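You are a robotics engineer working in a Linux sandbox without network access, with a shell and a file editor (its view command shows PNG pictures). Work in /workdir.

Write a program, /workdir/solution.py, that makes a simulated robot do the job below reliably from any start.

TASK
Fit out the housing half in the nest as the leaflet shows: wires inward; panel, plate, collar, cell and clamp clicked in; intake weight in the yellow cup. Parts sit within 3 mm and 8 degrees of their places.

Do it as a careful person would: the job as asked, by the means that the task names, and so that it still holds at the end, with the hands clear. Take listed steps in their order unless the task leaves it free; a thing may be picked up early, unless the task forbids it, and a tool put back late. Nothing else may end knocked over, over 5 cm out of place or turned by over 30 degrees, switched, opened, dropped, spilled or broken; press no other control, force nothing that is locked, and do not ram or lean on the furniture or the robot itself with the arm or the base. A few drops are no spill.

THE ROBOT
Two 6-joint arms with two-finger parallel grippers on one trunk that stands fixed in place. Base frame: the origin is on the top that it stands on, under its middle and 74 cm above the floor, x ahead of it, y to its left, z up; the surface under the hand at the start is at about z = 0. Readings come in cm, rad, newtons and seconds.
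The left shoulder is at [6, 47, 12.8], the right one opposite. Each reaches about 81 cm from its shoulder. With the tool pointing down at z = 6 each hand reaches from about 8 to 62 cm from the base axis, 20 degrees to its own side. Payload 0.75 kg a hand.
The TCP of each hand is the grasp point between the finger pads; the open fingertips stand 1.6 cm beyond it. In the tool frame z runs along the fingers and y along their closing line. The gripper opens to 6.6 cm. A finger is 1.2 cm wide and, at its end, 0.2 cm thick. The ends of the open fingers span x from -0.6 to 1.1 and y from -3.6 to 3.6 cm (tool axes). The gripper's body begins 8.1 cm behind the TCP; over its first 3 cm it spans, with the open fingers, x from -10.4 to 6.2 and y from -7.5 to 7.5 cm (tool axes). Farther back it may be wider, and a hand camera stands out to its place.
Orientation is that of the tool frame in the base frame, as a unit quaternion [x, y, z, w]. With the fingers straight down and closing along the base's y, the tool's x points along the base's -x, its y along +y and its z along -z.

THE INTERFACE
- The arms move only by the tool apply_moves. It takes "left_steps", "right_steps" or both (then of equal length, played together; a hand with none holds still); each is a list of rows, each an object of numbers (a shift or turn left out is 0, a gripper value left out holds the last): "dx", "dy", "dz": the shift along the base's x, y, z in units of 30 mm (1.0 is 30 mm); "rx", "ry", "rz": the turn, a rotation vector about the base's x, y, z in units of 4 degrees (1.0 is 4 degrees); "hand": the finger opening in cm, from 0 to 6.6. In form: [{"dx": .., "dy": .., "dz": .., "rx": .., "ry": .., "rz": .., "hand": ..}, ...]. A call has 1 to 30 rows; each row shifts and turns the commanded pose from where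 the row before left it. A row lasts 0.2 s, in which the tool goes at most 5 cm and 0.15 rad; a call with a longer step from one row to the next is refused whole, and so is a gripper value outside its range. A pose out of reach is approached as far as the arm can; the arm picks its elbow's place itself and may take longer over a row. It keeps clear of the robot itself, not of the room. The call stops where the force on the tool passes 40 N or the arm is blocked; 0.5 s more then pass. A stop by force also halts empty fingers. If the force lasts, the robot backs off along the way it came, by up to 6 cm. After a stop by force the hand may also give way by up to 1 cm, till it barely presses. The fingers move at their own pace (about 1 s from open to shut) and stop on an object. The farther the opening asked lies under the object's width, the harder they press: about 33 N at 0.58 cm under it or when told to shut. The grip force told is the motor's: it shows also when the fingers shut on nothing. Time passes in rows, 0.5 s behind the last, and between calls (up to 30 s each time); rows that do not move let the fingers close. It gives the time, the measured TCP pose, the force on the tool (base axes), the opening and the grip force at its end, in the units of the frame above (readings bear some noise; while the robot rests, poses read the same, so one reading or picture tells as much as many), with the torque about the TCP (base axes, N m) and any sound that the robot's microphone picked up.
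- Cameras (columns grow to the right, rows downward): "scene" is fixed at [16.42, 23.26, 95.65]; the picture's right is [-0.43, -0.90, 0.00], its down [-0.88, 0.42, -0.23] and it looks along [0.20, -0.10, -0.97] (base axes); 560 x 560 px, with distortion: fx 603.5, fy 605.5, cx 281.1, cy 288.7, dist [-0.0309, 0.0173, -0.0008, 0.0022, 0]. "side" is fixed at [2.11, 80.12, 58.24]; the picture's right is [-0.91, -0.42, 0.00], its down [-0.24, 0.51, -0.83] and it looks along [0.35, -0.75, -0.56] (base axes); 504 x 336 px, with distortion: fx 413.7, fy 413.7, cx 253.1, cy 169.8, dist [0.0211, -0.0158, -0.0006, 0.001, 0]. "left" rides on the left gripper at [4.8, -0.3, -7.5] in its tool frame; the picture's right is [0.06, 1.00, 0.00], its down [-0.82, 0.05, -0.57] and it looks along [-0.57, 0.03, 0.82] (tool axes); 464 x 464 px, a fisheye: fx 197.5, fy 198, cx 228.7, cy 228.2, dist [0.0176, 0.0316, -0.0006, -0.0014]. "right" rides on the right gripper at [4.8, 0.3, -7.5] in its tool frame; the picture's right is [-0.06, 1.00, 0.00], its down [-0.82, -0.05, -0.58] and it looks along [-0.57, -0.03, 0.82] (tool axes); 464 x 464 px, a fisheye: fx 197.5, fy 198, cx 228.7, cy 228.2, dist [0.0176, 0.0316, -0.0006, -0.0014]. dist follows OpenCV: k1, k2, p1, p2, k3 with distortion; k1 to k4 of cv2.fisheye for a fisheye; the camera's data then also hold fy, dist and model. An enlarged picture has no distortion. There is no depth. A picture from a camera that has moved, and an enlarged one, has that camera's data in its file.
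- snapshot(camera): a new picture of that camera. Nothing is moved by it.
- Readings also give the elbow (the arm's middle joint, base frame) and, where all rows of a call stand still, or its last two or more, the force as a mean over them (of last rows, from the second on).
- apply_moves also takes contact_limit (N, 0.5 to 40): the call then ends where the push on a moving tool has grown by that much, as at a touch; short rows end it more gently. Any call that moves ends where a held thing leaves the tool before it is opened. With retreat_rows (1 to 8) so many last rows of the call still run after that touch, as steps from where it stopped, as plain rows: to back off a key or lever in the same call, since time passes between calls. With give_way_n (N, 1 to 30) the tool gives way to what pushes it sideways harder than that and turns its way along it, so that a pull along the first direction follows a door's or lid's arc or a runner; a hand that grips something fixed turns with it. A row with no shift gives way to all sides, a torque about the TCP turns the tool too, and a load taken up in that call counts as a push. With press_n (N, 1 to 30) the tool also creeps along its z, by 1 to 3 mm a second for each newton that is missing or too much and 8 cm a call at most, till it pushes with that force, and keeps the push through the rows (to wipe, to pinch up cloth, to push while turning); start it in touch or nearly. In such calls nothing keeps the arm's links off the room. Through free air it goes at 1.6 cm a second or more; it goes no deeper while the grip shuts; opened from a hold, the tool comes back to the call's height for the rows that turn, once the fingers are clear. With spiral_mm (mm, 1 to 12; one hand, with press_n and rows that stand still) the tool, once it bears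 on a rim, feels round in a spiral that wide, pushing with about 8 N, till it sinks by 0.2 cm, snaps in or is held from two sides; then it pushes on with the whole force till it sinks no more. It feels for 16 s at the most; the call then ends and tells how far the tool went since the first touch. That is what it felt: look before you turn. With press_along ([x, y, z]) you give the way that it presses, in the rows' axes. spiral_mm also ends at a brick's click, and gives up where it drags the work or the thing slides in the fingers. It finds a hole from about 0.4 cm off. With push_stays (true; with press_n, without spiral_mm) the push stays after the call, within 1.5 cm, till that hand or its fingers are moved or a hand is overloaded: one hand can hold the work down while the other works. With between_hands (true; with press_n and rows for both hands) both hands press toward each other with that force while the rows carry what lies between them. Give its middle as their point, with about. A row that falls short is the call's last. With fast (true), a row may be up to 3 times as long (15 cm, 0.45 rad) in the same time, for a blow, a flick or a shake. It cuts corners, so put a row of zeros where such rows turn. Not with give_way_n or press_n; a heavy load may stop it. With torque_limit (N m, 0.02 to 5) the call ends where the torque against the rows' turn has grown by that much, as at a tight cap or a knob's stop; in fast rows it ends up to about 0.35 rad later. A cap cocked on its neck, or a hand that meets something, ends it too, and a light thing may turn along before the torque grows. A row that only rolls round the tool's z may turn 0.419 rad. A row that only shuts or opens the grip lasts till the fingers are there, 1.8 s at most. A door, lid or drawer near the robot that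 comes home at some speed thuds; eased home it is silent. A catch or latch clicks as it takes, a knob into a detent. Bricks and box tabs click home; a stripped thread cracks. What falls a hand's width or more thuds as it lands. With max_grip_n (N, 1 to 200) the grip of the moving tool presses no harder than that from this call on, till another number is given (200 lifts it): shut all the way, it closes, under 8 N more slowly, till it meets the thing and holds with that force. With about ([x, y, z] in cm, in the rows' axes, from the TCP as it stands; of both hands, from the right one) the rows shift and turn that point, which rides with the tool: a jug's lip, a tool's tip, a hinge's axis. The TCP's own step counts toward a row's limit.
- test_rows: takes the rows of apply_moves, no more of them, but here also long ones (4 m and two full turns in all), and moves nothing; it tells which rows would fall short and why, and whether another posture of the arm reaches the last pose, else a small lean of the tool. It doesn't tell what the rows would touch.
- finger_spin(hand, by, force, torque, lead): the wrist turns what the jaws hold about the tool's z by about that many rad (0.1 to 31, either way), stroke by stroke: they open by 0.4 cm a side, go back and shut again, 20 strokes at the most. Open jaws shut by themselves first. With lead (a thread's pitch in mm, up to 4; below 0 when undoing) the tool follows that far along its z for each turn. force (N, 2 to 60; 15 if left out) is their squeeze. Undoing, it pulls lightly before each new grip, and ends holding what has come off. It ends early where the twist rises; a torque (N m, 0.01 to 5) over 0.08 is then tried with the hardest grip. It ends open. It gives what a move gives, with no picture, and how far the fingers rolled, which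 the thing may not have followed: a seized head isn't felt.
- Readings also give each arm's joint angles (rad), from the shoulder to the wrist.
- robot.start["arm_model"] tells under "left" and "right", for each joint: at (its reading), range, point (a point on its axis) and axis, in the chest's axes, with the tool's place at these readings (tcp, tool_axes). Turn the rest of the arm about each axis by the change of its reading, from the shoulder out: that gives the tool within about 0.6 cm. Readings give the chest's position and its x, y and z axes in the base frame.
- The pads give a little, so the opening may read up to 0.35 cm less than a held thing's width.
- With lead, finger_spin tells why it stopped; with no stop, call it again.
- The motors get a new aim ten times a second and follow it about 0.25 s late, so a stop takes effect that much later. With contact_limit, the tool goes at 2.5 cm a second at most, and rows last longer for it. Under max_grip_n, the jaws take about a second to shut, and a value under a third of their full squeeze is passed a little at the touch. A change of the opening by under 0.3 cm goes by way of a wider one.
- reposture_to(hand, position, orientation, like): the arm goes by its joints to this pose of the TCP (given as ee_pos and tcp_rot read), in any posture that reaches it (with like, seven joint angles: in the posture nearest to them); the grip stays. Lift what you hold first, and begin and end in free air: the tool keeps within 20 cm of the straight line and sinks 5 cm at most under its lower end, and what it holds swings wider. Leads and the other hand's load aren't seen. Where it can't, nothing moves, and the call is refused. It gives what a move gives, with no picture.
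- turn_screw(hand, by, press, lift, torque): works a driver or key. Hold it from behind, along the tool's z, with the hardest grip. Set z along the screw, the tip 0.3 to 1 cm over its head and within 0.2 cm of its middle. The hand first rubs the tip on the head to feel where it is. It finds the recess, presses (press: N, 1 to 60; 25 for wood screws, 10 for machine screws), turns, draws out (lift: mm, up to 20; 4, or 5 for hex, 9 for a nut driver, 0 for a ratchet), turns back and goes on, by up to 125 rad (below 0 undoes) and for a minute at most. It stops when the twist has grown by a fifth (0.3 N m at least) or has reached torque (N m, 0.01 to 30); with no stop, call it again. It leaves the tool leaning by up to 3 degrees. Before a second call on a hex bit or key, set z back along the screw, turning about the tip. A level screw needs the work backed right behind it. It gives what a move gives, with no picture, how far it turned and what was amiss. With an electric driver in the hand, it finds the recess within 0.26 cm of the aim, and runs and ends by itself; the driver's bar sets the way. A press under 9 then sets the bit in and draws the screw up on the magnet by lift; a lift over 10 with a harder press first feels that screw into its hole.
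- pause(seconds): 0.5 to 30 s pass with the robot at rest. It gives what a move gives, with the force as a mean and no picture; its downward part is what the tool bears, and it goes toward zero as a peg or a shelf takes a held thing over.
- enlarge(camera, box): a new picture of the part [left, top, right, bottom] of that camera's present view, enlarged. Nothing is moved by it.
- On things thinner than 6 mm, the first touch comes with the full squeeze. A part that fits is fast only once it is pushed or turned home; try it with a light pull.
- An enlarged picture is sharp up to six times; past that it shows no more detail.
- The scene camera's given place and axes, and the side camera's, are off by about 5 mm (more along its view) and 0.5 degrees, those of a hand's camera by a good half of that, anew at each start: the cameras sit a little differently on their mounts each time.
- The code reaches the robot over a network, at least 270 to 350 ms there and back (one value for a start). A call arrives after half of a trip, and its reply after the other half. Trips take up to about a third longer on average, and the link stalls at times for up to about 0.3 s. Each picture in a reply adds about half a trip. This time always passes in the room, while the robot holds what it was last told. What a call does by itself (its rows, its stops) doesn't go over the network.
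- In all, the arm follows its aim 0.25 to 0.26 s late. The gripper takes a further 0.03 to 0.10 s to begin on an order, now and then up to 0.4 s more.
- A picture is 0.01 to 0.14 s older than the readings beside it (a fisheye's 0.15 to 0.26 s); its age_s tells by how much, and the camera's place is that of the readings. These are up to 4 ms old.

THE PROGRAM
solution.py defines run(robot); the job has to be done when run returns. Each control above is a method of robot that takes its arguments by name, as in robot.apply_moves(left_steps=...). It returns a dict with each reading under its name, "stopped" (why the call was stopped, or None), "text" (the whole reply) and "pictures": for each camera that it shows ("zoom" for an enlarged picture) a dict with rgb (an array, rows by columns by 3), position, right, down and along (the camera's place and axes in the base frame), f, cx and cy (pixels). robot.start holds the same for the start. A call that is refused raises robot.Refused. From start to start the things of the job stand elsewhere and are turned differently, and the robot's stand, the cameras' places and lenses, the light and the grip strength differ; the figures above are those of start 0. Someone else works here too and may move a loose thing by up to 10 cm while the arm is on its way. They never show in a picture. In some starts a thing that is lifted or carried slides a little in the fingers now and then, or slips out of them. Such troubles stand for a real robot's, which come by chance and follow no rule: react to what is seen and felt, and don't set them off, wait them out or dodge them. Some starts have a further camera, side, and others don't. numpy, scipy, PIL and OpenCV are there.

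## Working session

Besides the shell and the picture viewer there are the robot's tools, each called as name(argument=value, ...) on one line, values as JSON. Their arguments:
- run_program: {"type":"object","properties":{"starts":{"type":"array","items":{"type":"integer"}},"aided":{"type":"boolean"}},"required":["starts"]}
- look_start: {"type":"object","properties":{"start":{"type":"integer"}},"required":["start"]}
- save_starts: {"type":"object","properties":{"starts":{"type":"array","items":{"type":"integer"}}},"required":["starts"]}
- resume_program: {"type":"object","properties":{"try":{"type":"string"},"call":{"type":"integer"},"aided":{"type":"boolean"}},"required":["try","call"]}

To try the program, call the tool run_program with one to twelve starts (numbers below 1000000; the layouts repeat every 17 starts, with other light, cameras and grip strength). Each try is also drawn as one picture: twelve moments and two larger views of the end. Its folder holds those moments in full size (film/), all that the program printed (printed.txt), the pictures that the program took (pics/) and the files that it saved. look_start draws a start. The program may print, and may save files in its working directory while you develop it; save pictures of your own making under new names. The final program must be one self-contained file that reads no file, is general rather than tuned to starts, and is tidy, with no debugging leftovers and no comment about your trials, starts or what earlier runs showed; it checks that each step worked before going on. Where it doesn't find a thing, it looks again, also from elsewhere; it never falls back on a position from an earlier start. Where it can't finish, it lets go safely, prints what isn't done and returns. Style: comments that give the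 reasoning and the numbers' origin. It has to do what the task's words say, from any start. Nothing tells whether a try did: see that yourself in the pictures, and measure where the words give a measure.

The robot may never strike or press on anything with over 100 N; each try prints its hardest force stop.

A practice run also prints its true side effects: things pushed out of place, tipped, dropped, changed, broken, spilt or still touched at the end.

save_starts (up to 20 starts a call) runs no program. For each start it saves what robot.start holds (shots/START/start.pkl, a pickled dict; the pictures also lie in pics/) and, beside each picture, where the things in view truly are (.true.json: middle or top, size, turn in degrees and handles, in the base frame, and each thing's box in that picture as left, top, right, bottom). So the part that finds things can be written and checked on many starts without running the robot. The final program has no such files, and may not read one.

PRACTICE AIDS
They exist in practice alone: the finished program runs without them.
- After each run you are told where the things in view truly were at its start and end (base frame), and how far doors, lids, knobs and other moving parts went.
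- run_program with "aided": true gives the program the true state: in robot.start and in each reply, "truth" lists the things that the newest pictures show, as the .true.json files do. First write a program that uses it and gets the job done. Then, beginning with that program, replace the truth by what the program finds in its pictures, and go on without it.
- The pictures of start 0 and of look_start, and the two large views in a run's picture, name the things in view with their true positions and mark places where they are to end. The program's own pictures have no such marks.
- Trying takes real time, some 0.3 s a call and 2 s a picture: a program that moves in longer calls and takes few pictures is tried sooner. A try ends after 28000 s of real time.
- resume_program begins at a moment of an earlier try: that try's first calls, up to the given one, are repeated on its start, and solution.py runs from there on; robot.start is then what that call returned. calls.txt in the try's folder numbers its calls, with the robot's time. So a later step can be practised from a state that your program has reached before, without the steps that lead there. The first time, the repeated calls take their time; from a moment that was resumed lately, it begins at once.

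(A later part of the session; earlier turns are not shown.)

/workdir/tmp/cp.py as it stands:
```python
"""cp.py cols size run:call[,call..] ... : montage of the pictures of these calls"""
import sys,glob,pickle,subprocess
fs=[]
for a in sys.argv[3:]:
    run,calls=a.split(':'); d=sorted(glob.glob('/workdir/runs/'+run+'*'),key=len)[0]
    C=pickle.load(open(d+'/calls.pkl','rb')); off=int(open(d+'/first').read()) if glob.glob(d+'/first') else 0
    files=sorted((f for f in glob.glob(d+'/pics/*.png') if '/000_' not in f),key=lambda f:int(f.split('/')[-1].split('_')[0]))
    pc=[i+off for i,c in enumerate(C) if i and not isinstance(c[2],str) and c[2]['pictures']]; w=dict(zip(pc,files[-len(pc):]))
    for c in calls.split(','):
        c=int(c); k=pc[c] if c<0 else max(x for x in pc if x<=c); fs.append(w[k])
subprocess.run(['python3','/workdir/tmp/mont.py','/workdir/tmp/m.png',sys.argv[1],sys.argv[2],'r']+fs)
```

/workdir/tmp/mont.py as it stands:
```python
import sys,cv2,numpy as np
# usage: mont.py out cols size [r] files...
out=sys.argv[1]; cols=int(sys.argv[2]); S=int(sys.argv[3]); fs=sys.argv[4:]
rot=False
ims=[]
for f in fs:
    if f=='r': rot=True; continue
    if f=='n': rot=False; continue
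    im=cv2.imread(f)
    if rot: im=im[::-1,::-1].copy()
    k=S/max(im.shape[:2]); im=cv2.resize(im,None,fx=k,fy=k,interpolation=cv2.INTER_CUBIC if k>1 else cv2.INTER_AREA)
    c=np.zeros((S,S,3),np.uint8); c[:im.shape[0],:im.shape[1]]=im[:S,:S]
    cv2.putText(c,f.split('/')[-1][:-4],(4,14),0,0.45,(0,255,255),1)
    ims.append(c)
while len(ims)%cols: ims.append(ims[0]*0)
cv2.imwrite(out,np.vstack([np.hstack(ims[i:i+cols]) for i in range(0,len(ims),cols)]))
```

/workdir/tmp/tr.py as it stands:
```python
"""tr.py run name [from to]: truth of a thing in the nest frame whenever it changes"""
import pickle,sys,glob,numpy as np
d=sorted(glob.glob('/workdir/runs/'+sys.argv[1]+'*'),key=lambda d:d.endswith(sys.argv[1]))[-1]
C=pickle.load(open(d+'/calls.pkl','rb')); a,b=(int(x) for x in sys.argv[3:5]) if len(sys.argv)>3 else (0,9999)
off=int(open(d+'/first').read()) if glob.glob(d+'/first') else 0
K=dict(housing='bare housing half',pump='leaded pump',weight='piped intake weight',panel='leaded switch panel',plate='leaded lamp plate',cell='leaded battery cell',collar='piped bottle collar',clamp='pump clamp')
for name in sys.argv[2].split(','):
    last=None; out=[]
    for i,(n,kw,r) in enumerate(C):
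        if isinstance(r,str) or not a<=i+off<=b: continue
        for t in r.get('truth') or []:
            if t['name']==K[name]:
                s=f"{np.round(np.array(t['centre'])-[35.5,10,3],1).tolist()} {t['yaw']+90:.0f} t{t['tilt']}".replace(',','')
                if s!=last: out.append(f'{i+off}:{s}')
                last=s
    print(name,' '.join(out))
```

run_program(starts=[0,2,5,7,12,13,14,15,16,3], aided=true)

```text
start 0: the program ran to its end; ended at 524 s after 175 calls; force stops 0; side effects: none; picture: runs/034_start0/film.png
truly, at the start (base frame, cm): bare housing half middle [39.3, 32.5, 0.8], turned -82.0 degrees; leaded pump middle [46.7, 9.7, 3.0], turned -90.0 degrees; piped intake weight middle [40.7, -3.6, 1.7], turned 90.0 degrees; leaded switch panel middle [46.7, 19.4, 3.0], turned -90.0 degrees; leaded lamp plate middle [46.7, 0.5, 3.0], turned -90.0 degrees; leaded battery cell middle [41.7, 13.8, 2.5], turned -180.0 degrees; piped bottle collar middle [44.3, 4.2, 3.0], turned -90.0 degrees; pump clamp middle [19.4, 30.8, 1.3], turned -78.0 degrees; crank case middle [35.5, -13.5, 3.6], turned -90.0 degrees; diaphragm holder middle [27.0, -16.5, 0.7], turned -90.0 degrees; short intake tube middle [41.2, 1.4, 2.0]; large motor middle [44.0, -13.5, 3.2], turned -90.0 degrees; red cell wire middle [43.4, 12.2, 1.7]; black cell wire middle [43.6, 11.7, 1.7]; wobble plate middle [37.0, -21.5, 0.9], turned -90.0 degrees; short feed tube middle [46.9, 5.0, 3.3]
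truly, at the end (base frame, cm): bare housing half middle [29.5, 10.0, 2.0], turned -91.0 degrees; leaded pump middle [35.4, 9.6, 3.0], turned -91.0 degrees; piped intake weight middle [29.8, -3.7, 1.7], turned 94.0 degrees; leaded switch panel middle [46.7, 19.4, 3.0], turned -90.0 degrees; leaded lamp plate middle [46.7, 0.5, 3.0], turned -90.0 degrees; leaded battery cell middle [25.6, 18.3, 2.5], turned -91.0 degrees; piped bottle collar middle [32.9, 4.2, 3.0], turned -90.0 degrees; pump clamp middle [19.4, 30.8, 1.3], turned -78.0 degrees; diaphragm holder middle [27.0, -16.5, 0.7], turned -90.0 degrees; wobble plate middle [37.0, -21.5, 0.9], turned -90.0 degrees; crank case middle [35.5, -13.5, 3.6], turned -90.0 degrees; valve plate middle [44.5, -43.5, 0.6], turned -90.0 degrees; brass cam middle [45.0, -21.5, 0.6], turned -90.0 degrees; large motor middle [44.0, -13.5, 3.2], turned -90.0 degrees
DROP collar from [ 6.7 -5.8  4.4] to [ 6.9 -5.5  3.3] -1 t21
seat_collar induced
Done.

start 2: the program ran to its end; ended at 798 s after 244 calls; force stops 0; side effects: none; picture: runs/034_start2/film.png
truly, at the start (base frame, cm): bare housing half middle [40.2, 36.0, 0.8], turned -92.0 degrees; leaded pump middle [46.7, 9.7, 3.0], turned -90.0 degrees; piped intake weight middle [40.7, -3.6, 1.7], turned 90.0 degrees; leaded switch panel middle [46.7, 19.4, 3.0], turned -90.0 degrees; leaded lamp plate middle [46.7, 0.5, 3.0], turned -90.0 degrees; leaded battery cell middle [41.7, 13.8, 2.5], turned -180.0 degrees; piped bottle collar middle [44.3, 4.2, 3.0], turned -90.0 degrees; pump clamp middle [25.4, 33.0, 1.3], turned -85.0 degrees; short intake tube middle [41.2, 1.4, 2.0]; crank case middle [35.5, -13.5, 3.6], turned -90.0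 degrees; black motor wire middle [48.7, 16.5, 2.2]; diaphragm holder middle [27.0, -16.5, 0.7], turned -90.0 degrees; red cell wire middle [43.4, 12.2, 1.7]; red motor wire middle [49.8, 16.5, 2.0]; black cell wire middle [43.6, 11.7, 1.7]; large motor middle [44.0, -13.5, 3.2], turned -90.0 degrees
truly, at the end (base frame, cm): bare housing half middle [29.5, 10.0, 2.0], turned -90.0 degrees; leaded pump middle [35.4, 9.7, 3.0], turned -90.0 degrees; piped intake weight middle [29.8, -3.8, 1.7], turned 93.0 degrees; leaded switch panel middle [46.7, 19.4, 3.0], turned -93.0 degrees; leaded lamp plate middle [46.7, 0.5, 3.0], turned -90.0 degrees; leaded battery cell middle [25.6, 18.2, 2.5], turned -90.0 degrees; piped bottle collar middle [33.0, 4.2, 3.0], turned -89.0 degrees; pump clamp middle [25.4, 33.0, 1.3], turned -85.0 degrees; diaphragm holder middle [27.0, -16.5, 0.7], turned -90.0 degrees; wobble plate middle [37.0, -21.5, 0.9], turned -90.0 degrees; crank case middle [35.5, -13.5, 3.6], turned -90.0 degrees; brass cam middle [45.0, -21.5, 0.6], turned -90.0 degrees; valve plate middle [44.5, -43.5, 0.6], turned -90.0 degrees; large motor middle [44.0, -13.5, 3.2], turned -90.0 degrees; pump head middle [44.5, -52.5, 1.2], turned -90.0 degrees; short intake tube middle [30.1, 1.3, 2.0]
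DROP pump from [4.7 0.2 4.7] to [ 5.1 -0.6  2. ] -7 t23
seat_collar induced
Done.

start 5: the program ran to its end; ended at 712 s after 213 calls; force stops 0; side effects: none; picture: runs/034_start5/film.png
truly, at the start (base frame, cm): bare housing half middle [29.1, 35.5, 0.8], turned -101.0 degrees; leaded pump middle [46.7, 9.7, 3.0], turned -90.0 degrees; piped intake weight middle [40.7, -3.6, 1.7], turned 90.0 degrees; leaded switch panel middle [46.7, 19.4, 3.0], turned -90.0 degrees; leaded lamp plate middle [46.7, 0.5, 3.0], turned -90.0 degrees; leaded battery cell middle [41.7, 13.8, 2.5], turned -180.0 degrees; piped bottle collar middle [44.3, 4.2, 3.0], turned -90.0 degrees; pump clamp middle [15.7, 26.9, 1.3], turned -66.0 degrees; short intake tube middle [41.2, 1.4, 2.0]; crank case middle [35.5, -13.5, 3.6], turned -90.0 degrees; diaphragm holder middle [27.0, -16.5, 0.7], turned -90.0 degrees; large motor middle [44.0, -13.5, 3.2], turned -90.0 degrees; short feed tube middle [46.9, 5.0, 3.3]; black cell wire middle [43.6, 11.7, 1.7]; red cell wire middle [43.4, 12.2, 1.7]; wobble plate middle [37.0, -21.5, 0.9], turned -90.0 degrees
truly, at the end (base frame, cm): bare housing half middle [29.4, 10.0, 2.0], turned -90.0 degrees; leaded pump middle [35.4, 9.8, 3.0], turned -90.0 degrees; piped intake weight middle [29.8, -3.8, 1.7], turned 94.0 degrees; leaded switch panel middle [42.6, 18.7, 2.7], turned -102.0 degrees; leaded lamp plate middle [46.8, 0.5, 3.0], turned -90.0 degrees; leaded battery cell middle [25.6, 18.2, 2.5], turned -90.0 degrees; piped bottle collar middle [32.9, 4.2, 3.0], turned -90.0 degrees; pump clamp middle [15.7, 26.9, 1.3], turned -66.0 degrees; diaphragm holder middle [27.0, -16.5, 0.7], turned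 -90.0 degrees; wobble plate middle [37.0, -21.5, 0.9], turned -90.0 degrees; crank case middle [35.5, -13.5, 3.6], turned -90.0 degrees; brass cam middle [45.0, -21.5, 0.6], turned -90.0 degrees; large motor middle [44.0, -13.5, 3.2], turned -90.0 degrees; valve plate middle [44.5, -43.5, 0.6], turned -90.0 degrees; pump head middle [44.5, -52.5, 1.2], turned -90.0 degrees; short intake tube middle [30.0, 1.3, 2.1]
DROP pump from [2.6 0.1 4.8] to [ 1.2 -1.   1.7] 19 t31
seat_collar induced
Done.

start 7: the program ran to its end; ended at 997 s after 293 calls; force stops 0; side effects: none; picture: runs/034_start7/film.png
truly, at the start (base frame, cm): bare housing half middle [37.7, 34.9, 0.8], turned -79.0 degrees; leaded pump middle [46.7, 9.7, 3.0], turned -90.0 degrees; piped intake weight middle [40.7, -3.6, 1.7], turned 90.0 degrees; leaded switch panel middle [46.7, 19.4, 3.0], turned -90.0 degrees; leaded lamp plate middle [46.7, 0.5, 3.0], turned -90.0 degrees; leaded battery cell middle [41.7, 13.8, 2.5], turned -180.0 degrees; piped bottle collar middle [44.3, 4.2, 3.0], turned -90.0 degrees; pump clamp middle [19.3, 31.3, 1.3], turned -118.0 degrees; crank case middle [35.5, -13.5, 3.6], turned -90.0 degrees; diaphragm holder middle [27.0, -16.5, 0.7], turned -90.0 degrees; short intake tube middle [41.2, 1.4, 2.0]; large motor middle [44.0, -13.5, 3.2], turned -90.0 degrees; wobble plate middle [37.0, -21.5, 0.9], turned -90.0 degrees; short feed tube middle [46.9, 5.0, 3.3]; red cell wire middle [43.4, 12.2, 1.7]; black cell wire middle [43.6, 11.7, 1.7]
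truly, at the end (base frame, cm): bare housing half middle [29.8, 10.0, 2.0], turned -90.0 degrees; leaded pump middle [46.7, 9.9, 3.0], turned -91.0 degrees; piped intake weight middle [36.7, 0.1, 3.0], turned 59.0 degrees; leaded switch panel middle [46.7, 19.4, 3.0], turned -90.0 degrees; leaded lamp plate middle [46.7, 0.5, 3.0], turned -90.0 degrees; leaded battery cell middle [25.8, 18.2, 2.6], turned -89.0 degrees; piped bottle collar middle [44.1, 5.3, 3.8], turned -110.0 degrees; pump clamp middle [19.3, 31.3, 1.3], turned -118.0 degrees; diaphragm holder middle [27.0, -16.5, 0.7], turned -90.0 degrees; wobble plate middle [37.0, -21.5, 0.9], turned -90.0 degrees; crank case middle [35.5, -13.5, 3.6], turned -90.0 degrees; brass cam middle [45.0, -21.5, 0.6], turned -90.0 degrees; valve plate middle [44.5, -43.5, 0.6], turned -90.0 degrees; large motor middle [44.0, -13.5, 3.2], turned -90.0 degrees
DROP pump from [1.3 0.3 4.6] to [ 1.8 -0.5  2.3] -4 t21
seat_collar induced
seat_collar the collar is not in sight
seat_collar the collar is not in sight
seat_collar the collar is not in sight
seat_collar the collar is not in sight
seat_collar the fingers missed the collar
Not done: collar, pump

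start 12: the program ran to its end; ended at 497 s after 165 calls; force stops 0; side effects: none; picture: runs/034_start12/film.png
truly, at the start (base frame, cm): bare housing half middle [40.9, 35.4, 0.8], turned -66.0 degrees; leaded pump middle [46.7, 9.7, 3.0], turned -90.0 degrees; piped intake weight middle [40.7, -3.6, 1.7], turned 90.0 degrees; leaded switch panel middle [46.7, 19.4, 3.0], turned -90.0 degrees; leaded lamp plate middle [46.7, 0.5, 3.0], turned -90.0 degrees; leaded battery cell middle [41.7, 13.8, 2.5], turned -180.0 degrees; piped bottle collar middle [44.3, 4.2, 3.0], turned -90.0 degrees; pump clamp middle [14.6, 17.2, 1.3], turned -116.0 degrees; crank case middle [35.5, -13.5, 3.6], turned -90.0 degrees; large motor middle [44.0, -13.5, 3.2], turned -90.0 degrees; short intake tube middle [41.2, 1.4, 2.0]; diaphragm holder middle [27.0, -16.5, 0.7], turned -90.0 degrees; wobble plate middle [37.0, -21.5, 0.9], turned -90.0 degrees; short feed tube middle [46.9, 5.0, 3.3]; brass cam middle [45.0, -21.5, 0.6], turned -90.0 degrees; black cell wire middle [43.6, 11.7, 1.7]
truly, at the end (base frame, cm): bare housing half middle [29.4, 10.1, 2.0], turned -91.0 degrees; leaded pump middle [35.4, 9.7, 3.0], turned -91.0 degrees; piped intake weight middle [29.5, -3.7, 1.7], turned 91.0 degrees; leaded switch panel middle [46.7, 19.4, 3.0], turned -93.0 degrees; leaded lamp plate middle [46.7, 0.5, 3.0], turned -90.0 degrees; leaded battery cell middle [25.6, 18.4, 2.5], turned -91.0 degrees; piped bottle collar middle [32.9, 4.2, 3.0], turned -89.0 degrees; pump clamp middle [14.6, 17.2, 1.3], turned -116.0 degrees; diaphragm holder middle [27.0, -16.5, 0.7], turned -90.0 degrees; wobble plate middle [37.0, -21.5, 0.9], turned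 -90.0 degrees; crank case middle [35.5, -13.5, 3.6], turned -90.0 degrees; brass cam middle [45.0, -21.5, 0.6], turned -90.0 degrees; valve plate middle [44.5, -43.5, 0.6], turned -90.0 degrees; large motor middle [44.0, -13.5, 3.2], turned -90.0 degrees; pump head middle [44.5, -52.5, 1.2], turned -90.0 degrees; short intake tube middle [29.9, 1.4, 2.0]
DROP pump from [11.   0.2  3.8] to [11.1 -0.9  1.4] -2 t28
seat_collar induced
Done.

start 13: the program ran to its end; ended at 855 s after 273 calls; force stops 0; side effects: none; picture: runs/034_start13/film.png
truly, at the start (base frame, cm): bare housing half middle [36.8, 34.8, 0.8], turned -72.0 degrees; leaded pump middle [46.7, 9.7, 3.0], turned -90.0 degrees; piped intake weight middle [40.7, -3.6, 1.7], turned 90.0 degrees; leaded switch panel middle [46.7, 19.4, 3.0], turned -90.0 degrees; leaded lamp plate middle [46.7, 0.5, 3.0], turned -90.0 degrees; leaded battery cell middle [41.7, 13.8, 2.5], turned -180.0 degrees; piped bottle collar middle [44.3, 4.2, 3.0], turned -90.0 degrees; pump clamp middle [19.9, 29.7, 1.3], turned -108.0 degrees; red cell wire middle [43.4, 12.2, 1.7]; crank case middle [35.5, -13.5, 3.6], turned -90.0 degrees; black cell wire middle [43.6, 11.7, 1.7]; black motor wire middle [48.7, 16.5, 2.2]; large motor middle [44.0, -13.5, 3.2], turned -90.0 degrees; red motor wire middle [49.8, 16.6, 2.0]; diaphragm holder middle [27.0, -16.5, 0.7], turned -90.0 degrees; short intake tube middle [41.2, 1.4, 2.0]
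truly, at the end (base frame, cm): bare housing half middle [29.5, 10.0, 2.0], turned -91.0 degrees; leaded pump middle [35.5, 9.7, 3.0], turned -91.0 degrees; piped intake weight middle [29.6, -3.7, 1.7], turned 92.0 degrees; leaded switch panel middle [46.7, 19.4, 3.0], turned -90.0 degrees; leaded lamp plate middle [46.7, 0.5, 3.0], turned -90.0 degrees; leaded battery cell middle [25.7, 18.3, 2.5], turned -90.0 degrees; piped bottle collar middle [33.0, 4.2, 3.0], turned -90.0 degrees; pump clamp middle [19.9, 29.7, 1.3], turned -108.0 degrees; diaphragm holder middle [27.0, -16.5, 0.7], turned -90.0 degrees; wobble plate middle [37.0, -21.5, 0.9], turned -90.0 degrees; crank case middle [35.5, -13.5, 3.6], turned -90.0 degrees; brass cam middle [45.0, -21.5, 0.6], turned -90.0 degrees; valve plate middle [44.5, -43.5, 0.6], turned -90.0 degrees; large motor middle [44.0, -13.5, 3.2], turned -90.0 degrees; pump head middle [44.5, -52.5, 1.2], turned -90.0 degrees; short intake tube middle [30.0, 1.4, 2.0]
DROP pump from [11.2  0.   3.9] to [10.8 -0.8  1.7] 4 t25
seat_collar induced
Done.

start 14: the program ran to its end; ended at 771 s after 233 calls; force stops 0; side effects: none; picture: runs/034_start14/film.png
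truly, at the start (base frame, cm): bare housing half middle [29.0, 38.4, 0.8], turned -103.0 degrees; leaded pump middle [46.7, 9.7, 3.0], turned -90.0 degrees; piped intake weight middle [40.7, -3.6, 1.7], turned 90.0 degrees; leaded switch panel middle [46.7, 19.4, 3.0], turned -90.0 degrees; leaded lamp plate middle [46.7, 0.5, 3.0], turned -90.0 degrees; leaded battery cell middle [41.7, 13.8, 2.5], turned -180.0 degrees; piped bottle collar middle [44.3, 4.2, 3.0], turned -90.0 degrees; pump clamp middle [23.8, 33.2, 1.3], turned -104.0 degrees; short intake tube middle [41.2, 1.4, 2.0]; crank case middle [35.5, -13.5, 3.6], turned -90.0 degrees; large motor middle [44.0, -13.5, 3.2], turned -90.0 degrees; short feed tube middle [46.9, 5.0, 3.3]; diaphragm holder middle [27.0, -16.5, 0.7], turned -90.0 degrees; wobble plate middle [37.0, -21.5, 0.9], turned -90.0 degrees; black cell wire middle [43.6, 11.7, 1.7]; red cell wire middle [43.4, 12.2, 1.7]
truly, at the end (base frame, cm): bare housing half middle [29.6, 10.1, 2.0], turned -90.0 degrees; leaded pump middle [35.5, 9.9, 3.0], turned -90.0 degrees; piped intake weight middle [29.7, -3.7, 1.7], turned 91.0 degrees; leaded switch panel middle [46.7, 19.4, 3.0], turned -92.0 degrees; leaded lamp plate middle [46.7, 0.5, 3.0], turned -90.0 degrees; leaded battery cell middle [25.6, 18.3, 2.5], turned -89.0 degrees; piped bottle collar middle [33.1, 4.3, 3.0], turned -88.0 degrees; pump clamp middle [23.8, 33.2, 1.3], turned -104.0 degrees; diaphragm holder middle [27.0, -16.5, 0.7], turned -90.0 degrees; wobble plate middle [37.0, -21.5, 0.9], turned -90.0 degrees; crank case middle [35.5, -13.5, 3.6], turned -90.0 degrees; brass cam middle [45.0, -21.5, 0.6], turned -90.0 degrees; valve plate middle [44.5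, -43.5, 0.6], turned -90.0 degrees; large motor middle [44.0, -13.5, 3.2], turned -90.0 degrees; short intake tube middle [30.1, 1.4, 2.0]
DROP pump from [8.1 0.1 4.5] to [ 8.3 -0.8  1.4] 0 t32
seat_collar induced
Done.

start 15: the program ran to its end; ended at 947 s after 280 calls; force stops 0; side effects: none; picture: runs/034_start15/film.png
truly, at the start (base frame, cm): bare housing half middle [37.8, 35.0, 0.8], turned -70.0 degrees; leaded pump middle [46.7, 9.7, 3.0], turned -90.0 degrees; piped intake weight middle [40.7, -3.6, 1.7], turned 90.0 degrees; leaded switch panel middle [46.7, 19.4, 3.0], turned -90.0 degrees; leaded lamp plate middle [46.7, 0.5, 3.0], turned -90.0 degrees; leaded battery cell middle [41.7, 13.8, 2.5], turned -180.0 degrees; piped bottle collar middle [44.3, 4.2, 3.0], turned -90.0 degrees; pump clamp middle [16.0, 30.5, 1.3], turned -87.0 degrees; crank case middle [35.5, -13.5, 3.6], turned -90.0 degrees; large motor middle [44.0, -13.5, 3.2], turned -90.0 degrees; diaphragm holder middle [27.0, -16.5, 0.7], turned -90.0 degrees; short intake tube middle [41.2, 1.4, 2.0]; wobble plate middle [37.0, -21.5, 0.9], turned -90.0 degrees; short feed tube middle [46.9, 5.0, 3.3]; brass cam middle [45.0, -21.5, 0.6], turned -90.0 degrees; black cell wire middle [43.6, 11.7, 1.7]
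truly, at the end (base frame, cm): bare housing half middle [29.7, 9.9, 2.0], turned -90.0 degrees; leaded pump middle [35.7, 9.6, 3.0], turned -90.0 degrees; piped intake weight middle [31.9, -3.6, 1.7], turned 110.0 degrees; leaded switch panel middle [46.7, 19.4, 3.0], turned -92.0 degrees; leaded lamp plate middle [46.7, 0.5, 3.0], turned -90.0 degrees; leaded battery cell middle [25.7, 18.1, 2.5], turned -90.0 degrees; piped bottle collar middle [33.3, 4.1, 3.0], turned -88.0 degrees; pump clamp middle [16.0, 30.5, 1.3], turned -87.0 degrees; diaphragm holder middle [27.0, -16.5, 0.7], turned -90.0 degrees; wobble plate middle [37.0, -21.5, 0.9], turned -90.0 degrees; crank case middle [35.5, -13.5, 3.6], turned -90.0 degrees; brass cam middle [45.0, -21.5, 0.6], turned -90.0 degrees; large motor middle [44.0, -13.5, 3.2], turned -90.0 degrees; pump head middle [44.5, -52.5, 1.2], turned -90.0 degrees; short intake tube middle [30.9, 1.2, 2.0]
DROP pump from [6.  0.  4.7] to [ 5.6 -0.5  1.9] 1 t22
seat_collar induced
Done.

start 16: the program ran to its end; ended at 502 s after 168 calls; force stops 0; side effects: none; picture: runs/034_start16/film.png
truly, at the start (base frame, cm): bare housing half middle [39.5, 35.4, 0.8], turned -109.0 degrees; leaded pump middle [46.7, 9.7, 3.0], turned -90.0 degrees; piped intake weight middle [40.7, -3.6, 1.7], turned 90.0 degrees; leaded switch panel middle [46.7, 19.4, 3.0], turned -90.0 degrees; leaded lamp plate middle [46.7, 0.5, 3.0], turned -90.0 degrees; leaded battery cell middle [41.7, 13.8, 2.5], turned -180.0 degrees; piped bottle collar middle [44.3, 4.2, 3.0], turned -90.0 degrees; pump clamp middle [23.4, 32.5, 1.3], turned -86.0 degrees; short intake tube middle [41.2, 1.4, 2.0]; crank case middle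 [35.5, -13.5, 3.6], turned -90.0 degrees; short feed tube middle [46.9, 5.0, 3.3]; large motor middle [44.0, -13.5, 3.2], turned -90.0 degrees; black cell wire middle [43.6, 11.7, 1.7]; diaphragm holder middle [27.0, -16.5, 0.7], turned -90.0 degrees; red cell wire middle [43.4, 12.2, 1.7]; wobble plate middle [37.0, -21.5, 0.9], turned -90.0 degrees
truly, at the end (base frame, cm): bare housing half middle [29.7, 10.0, 2.0], turned -91.0 degrees; leaded pump middle [35.7, 9.7, 3.0], turned -91.0 degrees; piped intake weight middle [29.7, -3.7, 1.7], turned 91.0 degrees; leaded switch panel middle [46.7, 19.4, 3.0], turned -90.0 degrees; leaded lamp plate middle [46.7, 0.5, 3.0], turned -90.0 degrees; leaded battery cell middle [25.9, 18.3, 2.5], turned -90.0 degrees; piped bottle collar middle [33.1, 4.2, 3.0], turned -90.0 degrees; pump clamp middle [23.4, 32.5, 1.3], turned -86.0 degrees; diaphragm holder middle [27.0, -16.5, 0.7], turned -90.0 degrees; wobble plate middle [37.0, -21.5, 0.9], turned -90.0 degrees; crank case middle [35.5, -13.5, 3.6], turned -90.0 degrees; brass cam middle [45.0, -21.5, 0.6], turned -90.0 degrees; valve plate middle [44.5, -43.5, 0.6], turned -90.0 degrees; large motor middle [44.0, -13.5, 3.2], turned -90.0 degrees; pump head middle [44.5, -52.5, 1.2], turned -90.0 degrees; short intake tube middle [30.2, 1.4, 2.0]
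DROP collar from [ 8.8 -5.7  2.2] to [ 8.8 -5.5  0.8] -2 t12
seat_collar induced
seat_collar a pose is out of reach
Done.

start 3: the program ran to its end; ended at 515 s after 174 calls; force stops 0; side effects: none; picture: runs/034_start3/film.png
truly, at the start (base frame, cm): bare housing half middle [35.5, 35.7, 0.8], turned -95.0 degrees; leaded pump middle [46.7, 9.7, 3.0], turned -90.0 degrees; piped intake weight middle [40.7, -3.6, 1.7], turned 90.0 degrees; leaded switch panel middle [46.7, 19.4, 3.0], turned -90.0 degrees; leaded lamp plate middle [46.7, 0.5, 3.0], turned -90.0 degrees; leaded battery cell middle [41.7, 13.8, 2.5], turned -180.0 degrees; piped bottle collar middle [44.3, 4.2, 3.0], turned -90.0 degrees; pump clamp middle [14.9, 25.1, 1.3], turned -107.0 degrees; crank case middle [35.5, -13.5, 3.6], turned -90.0 degrees; short intake tube middle [41.2, 1.4, 2.0]; red cell wire middle [43.4, 12.2, 1.7]; diaphragm holder middle [27.0, -16.5, 0.7], turned -90.0 degrees; black motor wire middle [48.7, 16.5, 2.2]; black cell wire middle [43.6, 11.7, 1.7]; red motor wire middle [49.8, 16.5, 2.0]; large motor middle [44.0, -13.5, 3.2], turned -90.0 degrees
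truly, at the end (base frame, cm): bare housing half middle [29.4, 10.2, 2.0], turned -92.0 degrees; leaded pump middle [35.4, 9.8, 3.0], turned -92.0 degrees; piped intake weight middle [29.6, -3.6, 1.7], turned 93.0 degrees; leaded switch panel middle [46.7, 19.4, 3.0], turned -90.0 degrees; leaded lamp plate middle [46.7, 0.5, 3.0], turned -90.0 degrees; leaded battery cell middle [25.7, 18.5, 2.5], turned -91.0 degrees; piped bottle collar middle [32.7, 4.2, 3.0], turned -90.0 degrees; pump clamp middle [14.9, 25.1, 1.3], turned -107.0 degrees; diaphragm holder middle [27.0, -16.5, 0.7], turned -90.0 degrees; wobble plate middle [37.0, -21.5, 0.9], turned -90.0 degrees; crank case middle [35.5, -13.5, 3.6], turned -90.0 degrees; brass cam middle [45.0, -21.5, 0.6], turned -90.0 degrees; large motor middle [44.0, -13.5, 3.2], turned -90.0 degrees; short intake tube middle [29.8, 1.5, 2.0]
seat_housing stopped in row 12 (left hand): the held thing left the tool; the commanded pose is now the measured one
DROP collar from [ 9.  -5.7  5.4] to [ 9.  -5.4  3.1] -2 t20
seat_collar induced
seat_collar a pose is out of reach
Done.
```

```bash
cd /workdir && ./S 034 | sed 's/;clamp[^;]*//; s/;plate[^;]*//' | cut -c1-230
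```

```text
== 034_start0 175 523.7 s en
 77 DROP collar from [6.7 -5.8 4.4] to [6.9 -5.5 3.3] -1 t21
172 Done.
housing [-6.0 0.0 -1.0] -1 t0;cell [-9.9 8.3 -0.5] -1 t0;pump [-0.1 -0.4 0.0] -1 t1;collar [-2.6 -5.8 0.0] 0 t1;weight [-5.7 -13.7 -1.3] 184 t0;panel [11.2 9.4 0.0] 0 t1;
== 034_start12 165 497.0 s en
 82 DROP pump from [11. 0.2 3.8] to [11.1 -0.9 1.4] -2 t28
162 Done.
housing [-6.1 0.1 -1.0] -1 t0;cell [-9.9 8.4 -0.5] -1 t1;pump [-0.1 -0.3 0.0] -1 t0;collar [-2.6 -5.8 0.0] 1 t0;weight [-6.0 -13.7 -1.3] 181 t0;panel [11.2 9.4 0.0] -3 t2;
== 034_start13 273 854.2 s en
 93 DROP pump from [11.2 0. 3.9] to [10.8 -0.8 1.7] 4 t25
128 plan collar [9.92 -6.29 0.31 0. -2.95 -5.72]
128 plan left 2.55 tip [-0.5 -0. -0.2] slant 8 5 goal [9. -6. 0. 0. 0. 0.]
159 plan collar [9.93 -6.24 0.27 0. -11.07 -2.41]
159 plan left 1.7 tip [0. 0.3 0.6] slant 11 0 goal [9. -6. 0. 0. 0. 0.]
177 TEXT None left hand out of reach, approached as far as the arm can: row 1 (row 1: the arm is stretched; short by 0.6 cm and 0.
187 plan collar [9.9 -6.27 0.36 -0. -17.26 -1.33]
187 plan left 1.7 tip [0. 0.3 0.6] slant 17 0 goal [9. -6. 0. 0. 0. 0.]
206 TEXT None left hand out of reach, approached as far as the arm can: row 2 (row 2: the arm is stretched; short by 1.2 cm and 0.
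270 Done.
housing [-6.0 0.0 -1.0] -1 t0;cell [-9.8 8.3 -0.5] 0 t1;pump [0.0 -0.3 0.0] -1 t4;collar [-2.5 -5.8 0.0] 0 t2;weight [-5.9 -13.7 -1.3] 182 t0;panel [11.2 9.4 0.0] 0 t1;
== 034_start14 233 770.9 s en
 87 DROP pump from [8.1 0.1 4.5] to [8.3 -0.8 1.4] 0 t32
117 plan pump [8.65 -0.87 0.59 -2.17 0.9 29.78]
117 plan left 2.42 tip [0. 2.5 -0.4] slant 2 0 goal [11. 0. 0. 0. 0. 0.]
230 Done.
housing [-5.9 0.1 -1.0] 0 t0;cell [-9.9 8.3 -0.5] 1 t0;pump [0.0 -0.1 0.0] 0 t0;collar [-2.4 -5.7 0.0] 2 t1;weight [-5.8 -13.7 -1.3] 181 t0;panel [11.2 9.4 0.0] -2 t1;
== 034_start15 280 946.7 s en
 79 DROP pump from [6. 0. 4.7] to [5.6 -0.5 1.9] 1 t22
116 plan pump [6.41 -0.54 -0.09 8.63 1.33 2.22]
116 plan left 2.42 tip [0. 2.5 -0.4] slant 4 5 goal [11. 0. 0. 0. 0. 0.]
182 plan collar [8.61 -5.25 0.68 0. 19.44 -13.71]
182 plan left 2.55 tip [0.2 0. -0.3] slant 4 15 goal [9. -6. 0. 0. 0. 0.]
277 Done.
housing [-5.8 -0.1 -1.0] 0 t0;cell [-9.8 8.1 -0.5] 0 t1;pump [0.2 -0.4 0.0] 0 t0;collar [-2.2 -5.9 0.0] 2 t4;weight [-3.6 -13.6 -1.3] 200 t1;panel [11.2 9.4 0.0] -2 t0;
== 034_start16 168 501.6 s en
 78 DROP collar from [8.8 -5.7 2.2] to [8.8 -5.5 0.8] -2 t12
 82 TEXT None right hand out of reach, approached as far as the arm can: row 4 (row 4: the arm is stretched; short by 0.5 cm and 0
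 82 seat_collar a pose is out of reach
165 Done.
housing [-5.8 0.0 -1.0] -1 t0;cell [-9.6 8.3 -0.5] 0 t0;pump [0.2 -0.3 0.0] -1 t0;collar [-2.4 -5.8 0.0] 0 t1;weight [-5.8 -13.7 -1.3] 181 t0;panel [11.2 9.4 0.0] 0 t1;
== 034_start2 244 797.6 s en
 86 DROP pump from [4.7 0.2 4.7] to [5.1 -0.6 2.] -7 t23
105 plan pump [6.1 -0.55 -0.1 8.49 3.83 -5.57]
105 plan left 2.42 tip [0. 2.5 -0.4] slant 5 5 goal [11. 0. 0. 0. 0. 0.]
148 plan collar [8.7 -5.33 0.68 0. 21.98 -14.8]
148 plan left 2.55 tip [0.2 0. -0.3] slant 2 20 goal [9. -6. 0. 0. 0. 0.]
241 Done.
housing [-6.0 0.0 -1.0] 0 t0;cell [-9.9 8.2 -0.5] 0 t1;pump [-0.1 -0.3 0.0] 0 t1;collar [-2.5 -5.8 0.0] 1 t2;weight [-5.7 -13.8 -1.3] 183 t0;panel [11.2 9.4 0.0] -3 t2;
== 034_start3 174 514.9 s en
 28 seat_housing stopped in row 12 (left hand): the held thing left the tool; the commanded pose is now the measured one
 93 DROP collar from [9. -5.7 5.4] to [9. -5.4 3.1] -2 t20
 97 TEXT None right hand out of reach, approached as far as the arm can: row 4 (row 4: the arm is stretched; short by 0.9 cm and 0
 97 seat_collar a pose is out of reach
171 Done.
housing [-6.1 0.2 -1.0] -2 t0;cell [-9.8 8.5 -0.5] -1 t0;pump [-0.1 -0.2 0.0] -2 t1;collar [-2.8 -5.8 0.0] 0 t1;weight [-5.9 -13.6 -1.3] 183 t0;panel [11.2 9.4 0.0] 0 t1;
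== 034_start5 213 711.2 s en
 53 press 9 False off [0.09 0.14 0.05] F [-0.4 1.9 -2.8]
 81 DROP pump from [2.6 0.1 4.8] to [1.2 -1. 1.7] 19 t31
118 plan pump [0.7 -1.31 0.79 -7.41 1.05 14.27]
118 plan left 2.42 tip [0. 2.5 -0.4] slant 3 5 goal [11. 0. 0. 0. 0. 0.]
210 Done.
housing [-6.1 0.0 -1.0] 0 t0;cell [-9.9 8.2 -0.5] 0 t0;pump [-0.1 -0.2 0.0] 0 t18;collar [-2.6 -5.8 0.0] 0 t3;weight [-5.7 -13.8 -1.3] 184 t0;panel [7.1 8.7 -0.3] -12 t5;
== 034_start7 293 996.2 s en
 76 DROP pump from [1.3 0.3 4.6] to [1.8 -0.5 2.3] -4 t21
 95 plan pump [1.61 0.33 0.89 -4.16 -16. -2.99]
 95 plan left 2.42 tip [-0.1 2.5 -0.4] slant 7 10 goal [11. 0. 0. 0. 0. 0.]
161 seat_collar the collar is not in sight
190 seat_collar the collar is not in sight
219 seat_collar the collar is not in sight
248 seat_collar the collar is not in sight
277 plan collar [-2.24 -5.7 -0.26 0. 0.87 0.36]
277 plan left 1.7 tip [0. 0.3 0.6] slant 1 0 goal [9. -6. 0. 0. 0. 0.]
286 seat_collar the fingers missed the collar
290 Not done: collar, pump
housing [-5.7 0.0 -1.0] 0 t0;cell [-9.7 8.2 -0.4] 1 t0;pump [11.2 -0.1 0.0] -1 t0;collar [8.6 -4.7 0.8] -20 t13;weight [1.2 -9.9 0.0] 149 t22;panel [11.2 9.4 0.0] 0 t1;
```

```bash
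cd /workdir && ./PL 034_start5 pump 81 213 2500; awk '$1>=138 && $1<=160' runs/034_start5/log.txt | grep "v3 pump" | cut -c1-100
```

```text
 81 DROP pump from [2.6 0.1 4.8] to [1.2 -1. 1.7] 19 t31
 81 seat_collar induced
 82 fingers left 0 -> 0.0 tip [2.3 2.2 4.7 0.1 24.7 90.4]
 83 fingers left 3.2 -> 3.1 tip [2.4 2.2 4.7 -0.2 24.7 90.1]
 85 fingers right 0 -> 1.5 tip [-0.0 -5.5 5.3 -0.2 24.5 -89.9]
 87 fingers right 2.5 -> 2.4 tip [0.1 -5.3 2.1 0.7 25.5 -89.4]
118 plan pump [0.7 -1.3 0.7 -7.4 1.0 14.2]
118 plan left 2.4 tip [0. 2.5 -0.4] slant 3 5 goal [11. 0. 0. 0. 0. 0.]
122 pump 0.78/152 [0.7 -1.3 1.0 -9.8 1.0 12.8] n0.80
125 pump 0.80/158 [0.7 -1.3 1.0 -9.8 0.9 12.9] n0.75
127 fingers left 0 -> 2.2 tip [0.3 0.9 0.5 0.7 5.2 102.7]
131 pump 0.82/168 [11.0 0.0 1.8 0.0 0.0 -0.4] n0.79
134 pump 0.82/168 [11.1 0.0 1.6 0.0 -0.1 -0.0] n0.84
143 fingers left 3.2 -> 3.1 tip [11.0 2.3 0.3 -0.3 -4.4 90.8]
171 pump 0.87/188 [11.1 0.2 0.2 -4.1 1.4 -0.7] n0.81
173 fingers left 0 -> 2.3 tip [11.2 2.4 -0.0 1.4 29.4 90.1]
180 fingers right 0 -> 1.6 tip [8.4 -5.3 0.5 4.0 24.4 -90.1]
184 pump 0.76/163 [0.2 0.1 3.0 0.0 0.1 0.7] n0.85
189 pump 0.75/159 [0.0 0.0 1.7 0.4 0.1 1.0] n0.85
196 press 9 True off [-0.2 0.0 -0.0] F [-0.9 -0.5 -0.3]
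197 fingers right 2.5 -> 2.4 tip [-1.9 -5.4 0.6 0.2 25.1 -88.7]
202 pump 0.80/172 [-0.0 0.0 1.0 0.1 0.0 1.1] n0.84
204 fingers left 3.2 -> 3.1 tip [-0.0 2.2 0.3 0.5 25.4 90.8]
207 pump 0.65/140 [-0.0 0.0 0. -0.0 0.0 0.0] n0.83
210 Done.
pump 81:[1.2 -1.0 1.7] 19 t31 84:[1.2 -1.0 1.8] 19 t31 86:[1.3 -1.1 1.2] 23 t19 87:[0.8 -1.6 0.8] 14 t27 88:[0.7 -1.6 0.8] 13 t28 127:[0.7 -1.7 0.8] 12 t29 128:[0.4 -1.6 3.1] 12 t28 129:[11.0 -0.1 1.4] -1 t28 130:[11.0 -0.2 1.4] -1 t28 132:[11.1 -0.2 1.3] 0 t28 135:[11.1 -0.1 0.0] 0 t28 136:[11.1 -0.1 0.1] 0 t28 137:[11.1 -0.2 0.0] 0 t28 139:[11.1 -0.1 0.0] 0 t28 140:[11.1 -0.2 0.0] 0 t28 141:[11.1 0.0 0.0] 0 t28 143:[11.1 0.0 0.0] 0 t25 173:[11.1 0.0 0.1] 0 t26 179:[11.1 -0.1 0.1] 0 t26 180:[11.1 -0.1 0.2] 0 t26 181:[11.0 -0.1 3.9] 0 t25 182:[0.1 -0.1 2.9] 1 t28 184:[0.2 -0.1 3.0] 1 t28 185:[0.2 -0.2 3.0] 1 t28 187:[0.0 -0.2 1.7] 1 t28 192:[0.0 -0.2 0.8] 2 t28 195:[0.0 -0.2 0.9] 2 t28 200:[0.0 -0.2 0.9] 1 t28 203:[-0.1 -0.3 0.4] 0 t28 204:[-0.1 -0.2 0.0] 0 t18
155 fit 83 v3 pump 0.70/265 [11.17  0.19 -0.01 -3.36 -0.01 -3.22]
155 fit 84 v3 pump 0.70/265 [11.17  0.19 -0.01 -3.54 -0.4  -3.3 ]
155 fit 85 v3 pump 0.63/235 [11.17  0.23  0.02  1.33  4.22  0.43]
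155 fit 86 v3 pump 0.70/264 [11.18  0.19 -0.01 -3.27 -0.16 -3.58]
155 fit 87 v3 pump 0.70/265 [11.18  0.18 -0.01 -3.73  1.42 -3.72]
155 fit 88 v3 pump 0.67/253 [11.19  0.2  -0.   -2.95  3.51 -3.39]
155 fit 89 v3 pump 0.46/158 [11.27  0.39 -0.59  9.57 -1.52  2.77]
155 fit 90 v3 pump 0.44/150 [11.27  0.37 -0.6   8.82 -2.82  1.33]
155 fit 91 v3 pump 0.68/255 [11.17  0.16 -0.04 -5.2   1.03 -3.95]
155 fit 92 v3 pump 0.62/232 [11.15  0.17 -0.03 -1.53  1.6  -0.01]
```

```bash
cd /workdir && for s in 5 2 14 15 7 13 12; do echo == $s; python3 tmp/tr.py 034_start$s pump 75 300 | tr ' ' '\n' | paste -sd' ' | sed 's/ \([0-9]*\):\[/\n\1:[/g' | awk '{t=$NF; if(t!=p) printf "%s ", $0; p=t}' | cut -c1-700; echo; done
```

```text
== 5
pump 75:[11.2 -0.3 0.1] 0 t1 80:[1.2 -1.0 1.7] 19 t31 86:[1.3 -1.1 1.2] 23 t19 87:[0.8 -1.6 0.8] 14 t27 88:[0.7 -1.6 0.8] 13 t28 127:[0.7 -1.7 0.8] 12 t29 128:[0.4 -1.6 3.1] 12 t28 143:[11.1 0.0 0.0] 0 t25 173:[11.1 0.0 0.1] 0 t26 181:[11.0 -0.1 3.9] 0 t25 182:[0.1 -0.1 2.9] 1 t28 204:[-0.1 -0.2 0.0] 0 t18 

== 2
pump 75:[11.2 -0.3 0.1] 0 t0 83:[11.2 -0.4 4.1] 0 t1 85:[5.2 -0.6 2.0] -7 t23 91:[5.3 -0.3 1.4] -5 t15 92:[6.1 -0.8 0.0] -4 t31 115:[6.0 -0.8 -0.1] -4 t32 116:[5.9 -0.6 1.8] -4 t34 117:[11.1 -0.3 1.9] 0 t27 120:[11.0 -0.3 0.9] 0 t26 158:[11.1 -0.8 1.2] 0 t19 159:[11.2 -1.1 0.5] 0 t18 162:[11.3 -1.2 0.3] 2 t15 165:[11.3 -1.2 0.2] 1 t10 167:[11.3 -1.2 0.2] 1 t11 168:[11.3 -1.2 0.2] 1 t10 170:[11.3 -1.3 0.1] 1 t8 209:[11.0 -1.3 4.0] 3 t7 210:[0.1 -0.2 2.9] 2 t3 235:[-0.1 -0.3 0.0] 0 t1 

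== 14
pump 75:[11.2 -0.4 0.1] 0 t0 81:[11.2 -0.4 0.1] 0 t1 84:[11.1 -0.2 3.9] 0 t2 85:[8.0 -0.2 4.4] 0 t1 86:[8.3 -0.8 1.4] 0 t31 87:[8.3 -0.8 1.4] 0 t32 92:[8.3 -0.7 1.5] -2 t35 93:[9.5 -0.7 1.1] 19 t21 96:[9.3 -0.6 0.9] 20 t16 99:[8.8 -0.9 0.7] 27 t4 100:[8.8 -1.0 0.7] 29 t1 101:[8.8 -1.0 0.7] 29 t2 102:[8.7 -1.1 0.6] 29 t7 103:[8.8 -1.0 0.7] 29 t1 104:[8.8 -1.1 0.6] 31 t6 127:[8.7 -1.1 0.6] 30 t7 128:[8.8 -0.8 2.1] 30 t8 129:[11.2 -0.4 1.6] 0 t4 132:[11.1 -0.1 1.3] 0 t3 135:[11.1 -0.2 0.3] 0 t4 136:[11.1 -0.2 0.0] 0 t3 137:[11.2 -0.2 0.0] 0 t0 178:[11.1 -0.2 3.9] 0 t1 179:[-0.2 -0.1 3.0] -1 t3 209:[-0.2 -0.2 0.0] -2 t6 220:[-0.1 -0.1 0.0] -3 t2 222:[0.0 -0.1 0.2] 0 t1 224:[-0.1 -0.1 0.1] 0 t0 

== 15
pump 75:[11.2 -0.3 0.1] 0 t0 76:[11.2 -0.3 4.0] 0 t1 78:[5.6 -0.5 1.9] 1 t22 84:[6.1 -0.2 1.0] -2 t12 85:[6.4 -0.8 -0.1] 4 t21 126:[6.3 -0.8 -0.1] 4 t22 127:[6.1 -0.5 1.8] 4 t23 128:[11.1 -0.3 1.8] 0 t16 131:[11.1 -0.2 0.9] 0 t17 134:[11.1 -0.4 0.0] 0 t16 141:[11.1 -0.4 0.0] 0 t13 191:[11.1 -0.4 0.0] 0 t14 192:[11.1 -1.1 1.3] 1 t25 193:[11.3 -1.1 0.6] 2 t19 196:[11.3 -1.2 0.3] 2 t15 200:[11.3 -1.2 0.2] 2 t13 203:[11.3 -1.2 0.2] 2 t12 209:[11.3 -1.3 0.1] 1 t8 238:[11.2 -1.3 4.2] 1 t7 250:[0.0 -0.5 0.8] 2 t5 251:[0.1 -0.7 0.6] 2 t6 252:[0.1 -0.5 0.7] 2 t5 263:[0.0 -0.8 0.5] 0 t6 268:[0.1 -0.6 0.5] 0 t7 269:[0.0 -0.6 0.5] 0 t6 271:[0.2 -0.4 0.0] 0 t0 

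== 7
pump 75:[1.8 -0.5 2.3] -4 t21 81:[2.0 0.0 1.1] -2 t9 82:[1.6 0.0 0.9] -2 t23 104:[1.6 0.0 0.9] -2 t24 105:[1.6 0.2 2.9] -2 t23 106:[11.1 -0.3 1.4] 0 t7 109:[11.2 -0.2 1.4] 0 t8 120:[11.2 -0.1 0.0] -1 t0 

== 13
pump 75:[11.2 -0.3 0.0] 0 t0 91:[11.2 -0.3 3.9] 0 t1 92:[10.8 -0.8 1.7] 4 t26 93:[10.8 -0.8 1.7] 4 t25 98:[11.3 -1.1 0.4] 12 t15 101:[11.4 -1.2 0.2] 13 t13 102:[11.4 -1.2 0.1] 12 t11 141:[11.4 -1.2 0.1] 13 t12 145:[11.3 -1.1 0.4] 12 t11 147:[11.4 -1.2 0.1] 13 t9 167:[11.4 -1.2 0.1] 13 t8 169:[11.4 -1.2 0.2] 13 t12 170:[11.3 -1.2 0.3] 12 t16 173:[11.3 -1.2 0.2] 12 t15 197:[11.3 -1.2 0.3] 13 t16 198:[11.3 -1.2 0.3] 13 t17 201:[11.3 -1.2 0.1] 12 t14 203:[11.3 -1.2 0.1] 12 t15 205:[11.4 -1.2 0.1] 13 t14 227:[11.3 -1.2 0.1] 13 t15 233:[11.3 -1.2 0.2] 13 t14 236:[11.2 -1.1 4.3] 13 t13 237:[0.2 -0.1 2.9] 1 t11 242:[0.0 -0.2 1.4] 1 t10 264:[0.0 -0.3 0.0] -1 t4 

== 12
pump 75:[11.2 -0.2 0.0] 0 t1 81:[11.1 -0.9 1.4] -2 t28 87:[11.3 -1.1 0.2] 0 t11 90:[11.3 -1.1 0.2] 1 t13 91:[11.3 -1.2 0.1] 1 t7 126:[11.2 -1.2 0.1] 3 t8 133:[10.9 -1.3 4.1] 3 t6 134:[0.0 -0.1 2.8] 1 t5 156:[-0.1 -0.3 0.0] -1 t0 
```

```bash
cd /workdir && python3 tmp/cp.py 4 390 034_start5:149,152,155,171,184,207,213,212 034_start12:-1,-2 034_start0:-1,-2; grep "v2" runs/034_start12/log.txt | tail -3 | cut -c1-60
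```

```text
143 fit 72 v2 housing 0.89/356 [-0.06 -0.03  0.02  0.05  0.2
151 fit 74 v2 housing 0.89/418 [-0.08 -0.06  0.01 -0.08  0.2
159 fit 76 v2 housing 0.82/466 [-0.09 -0.04  0.02 -0.    0.1
```

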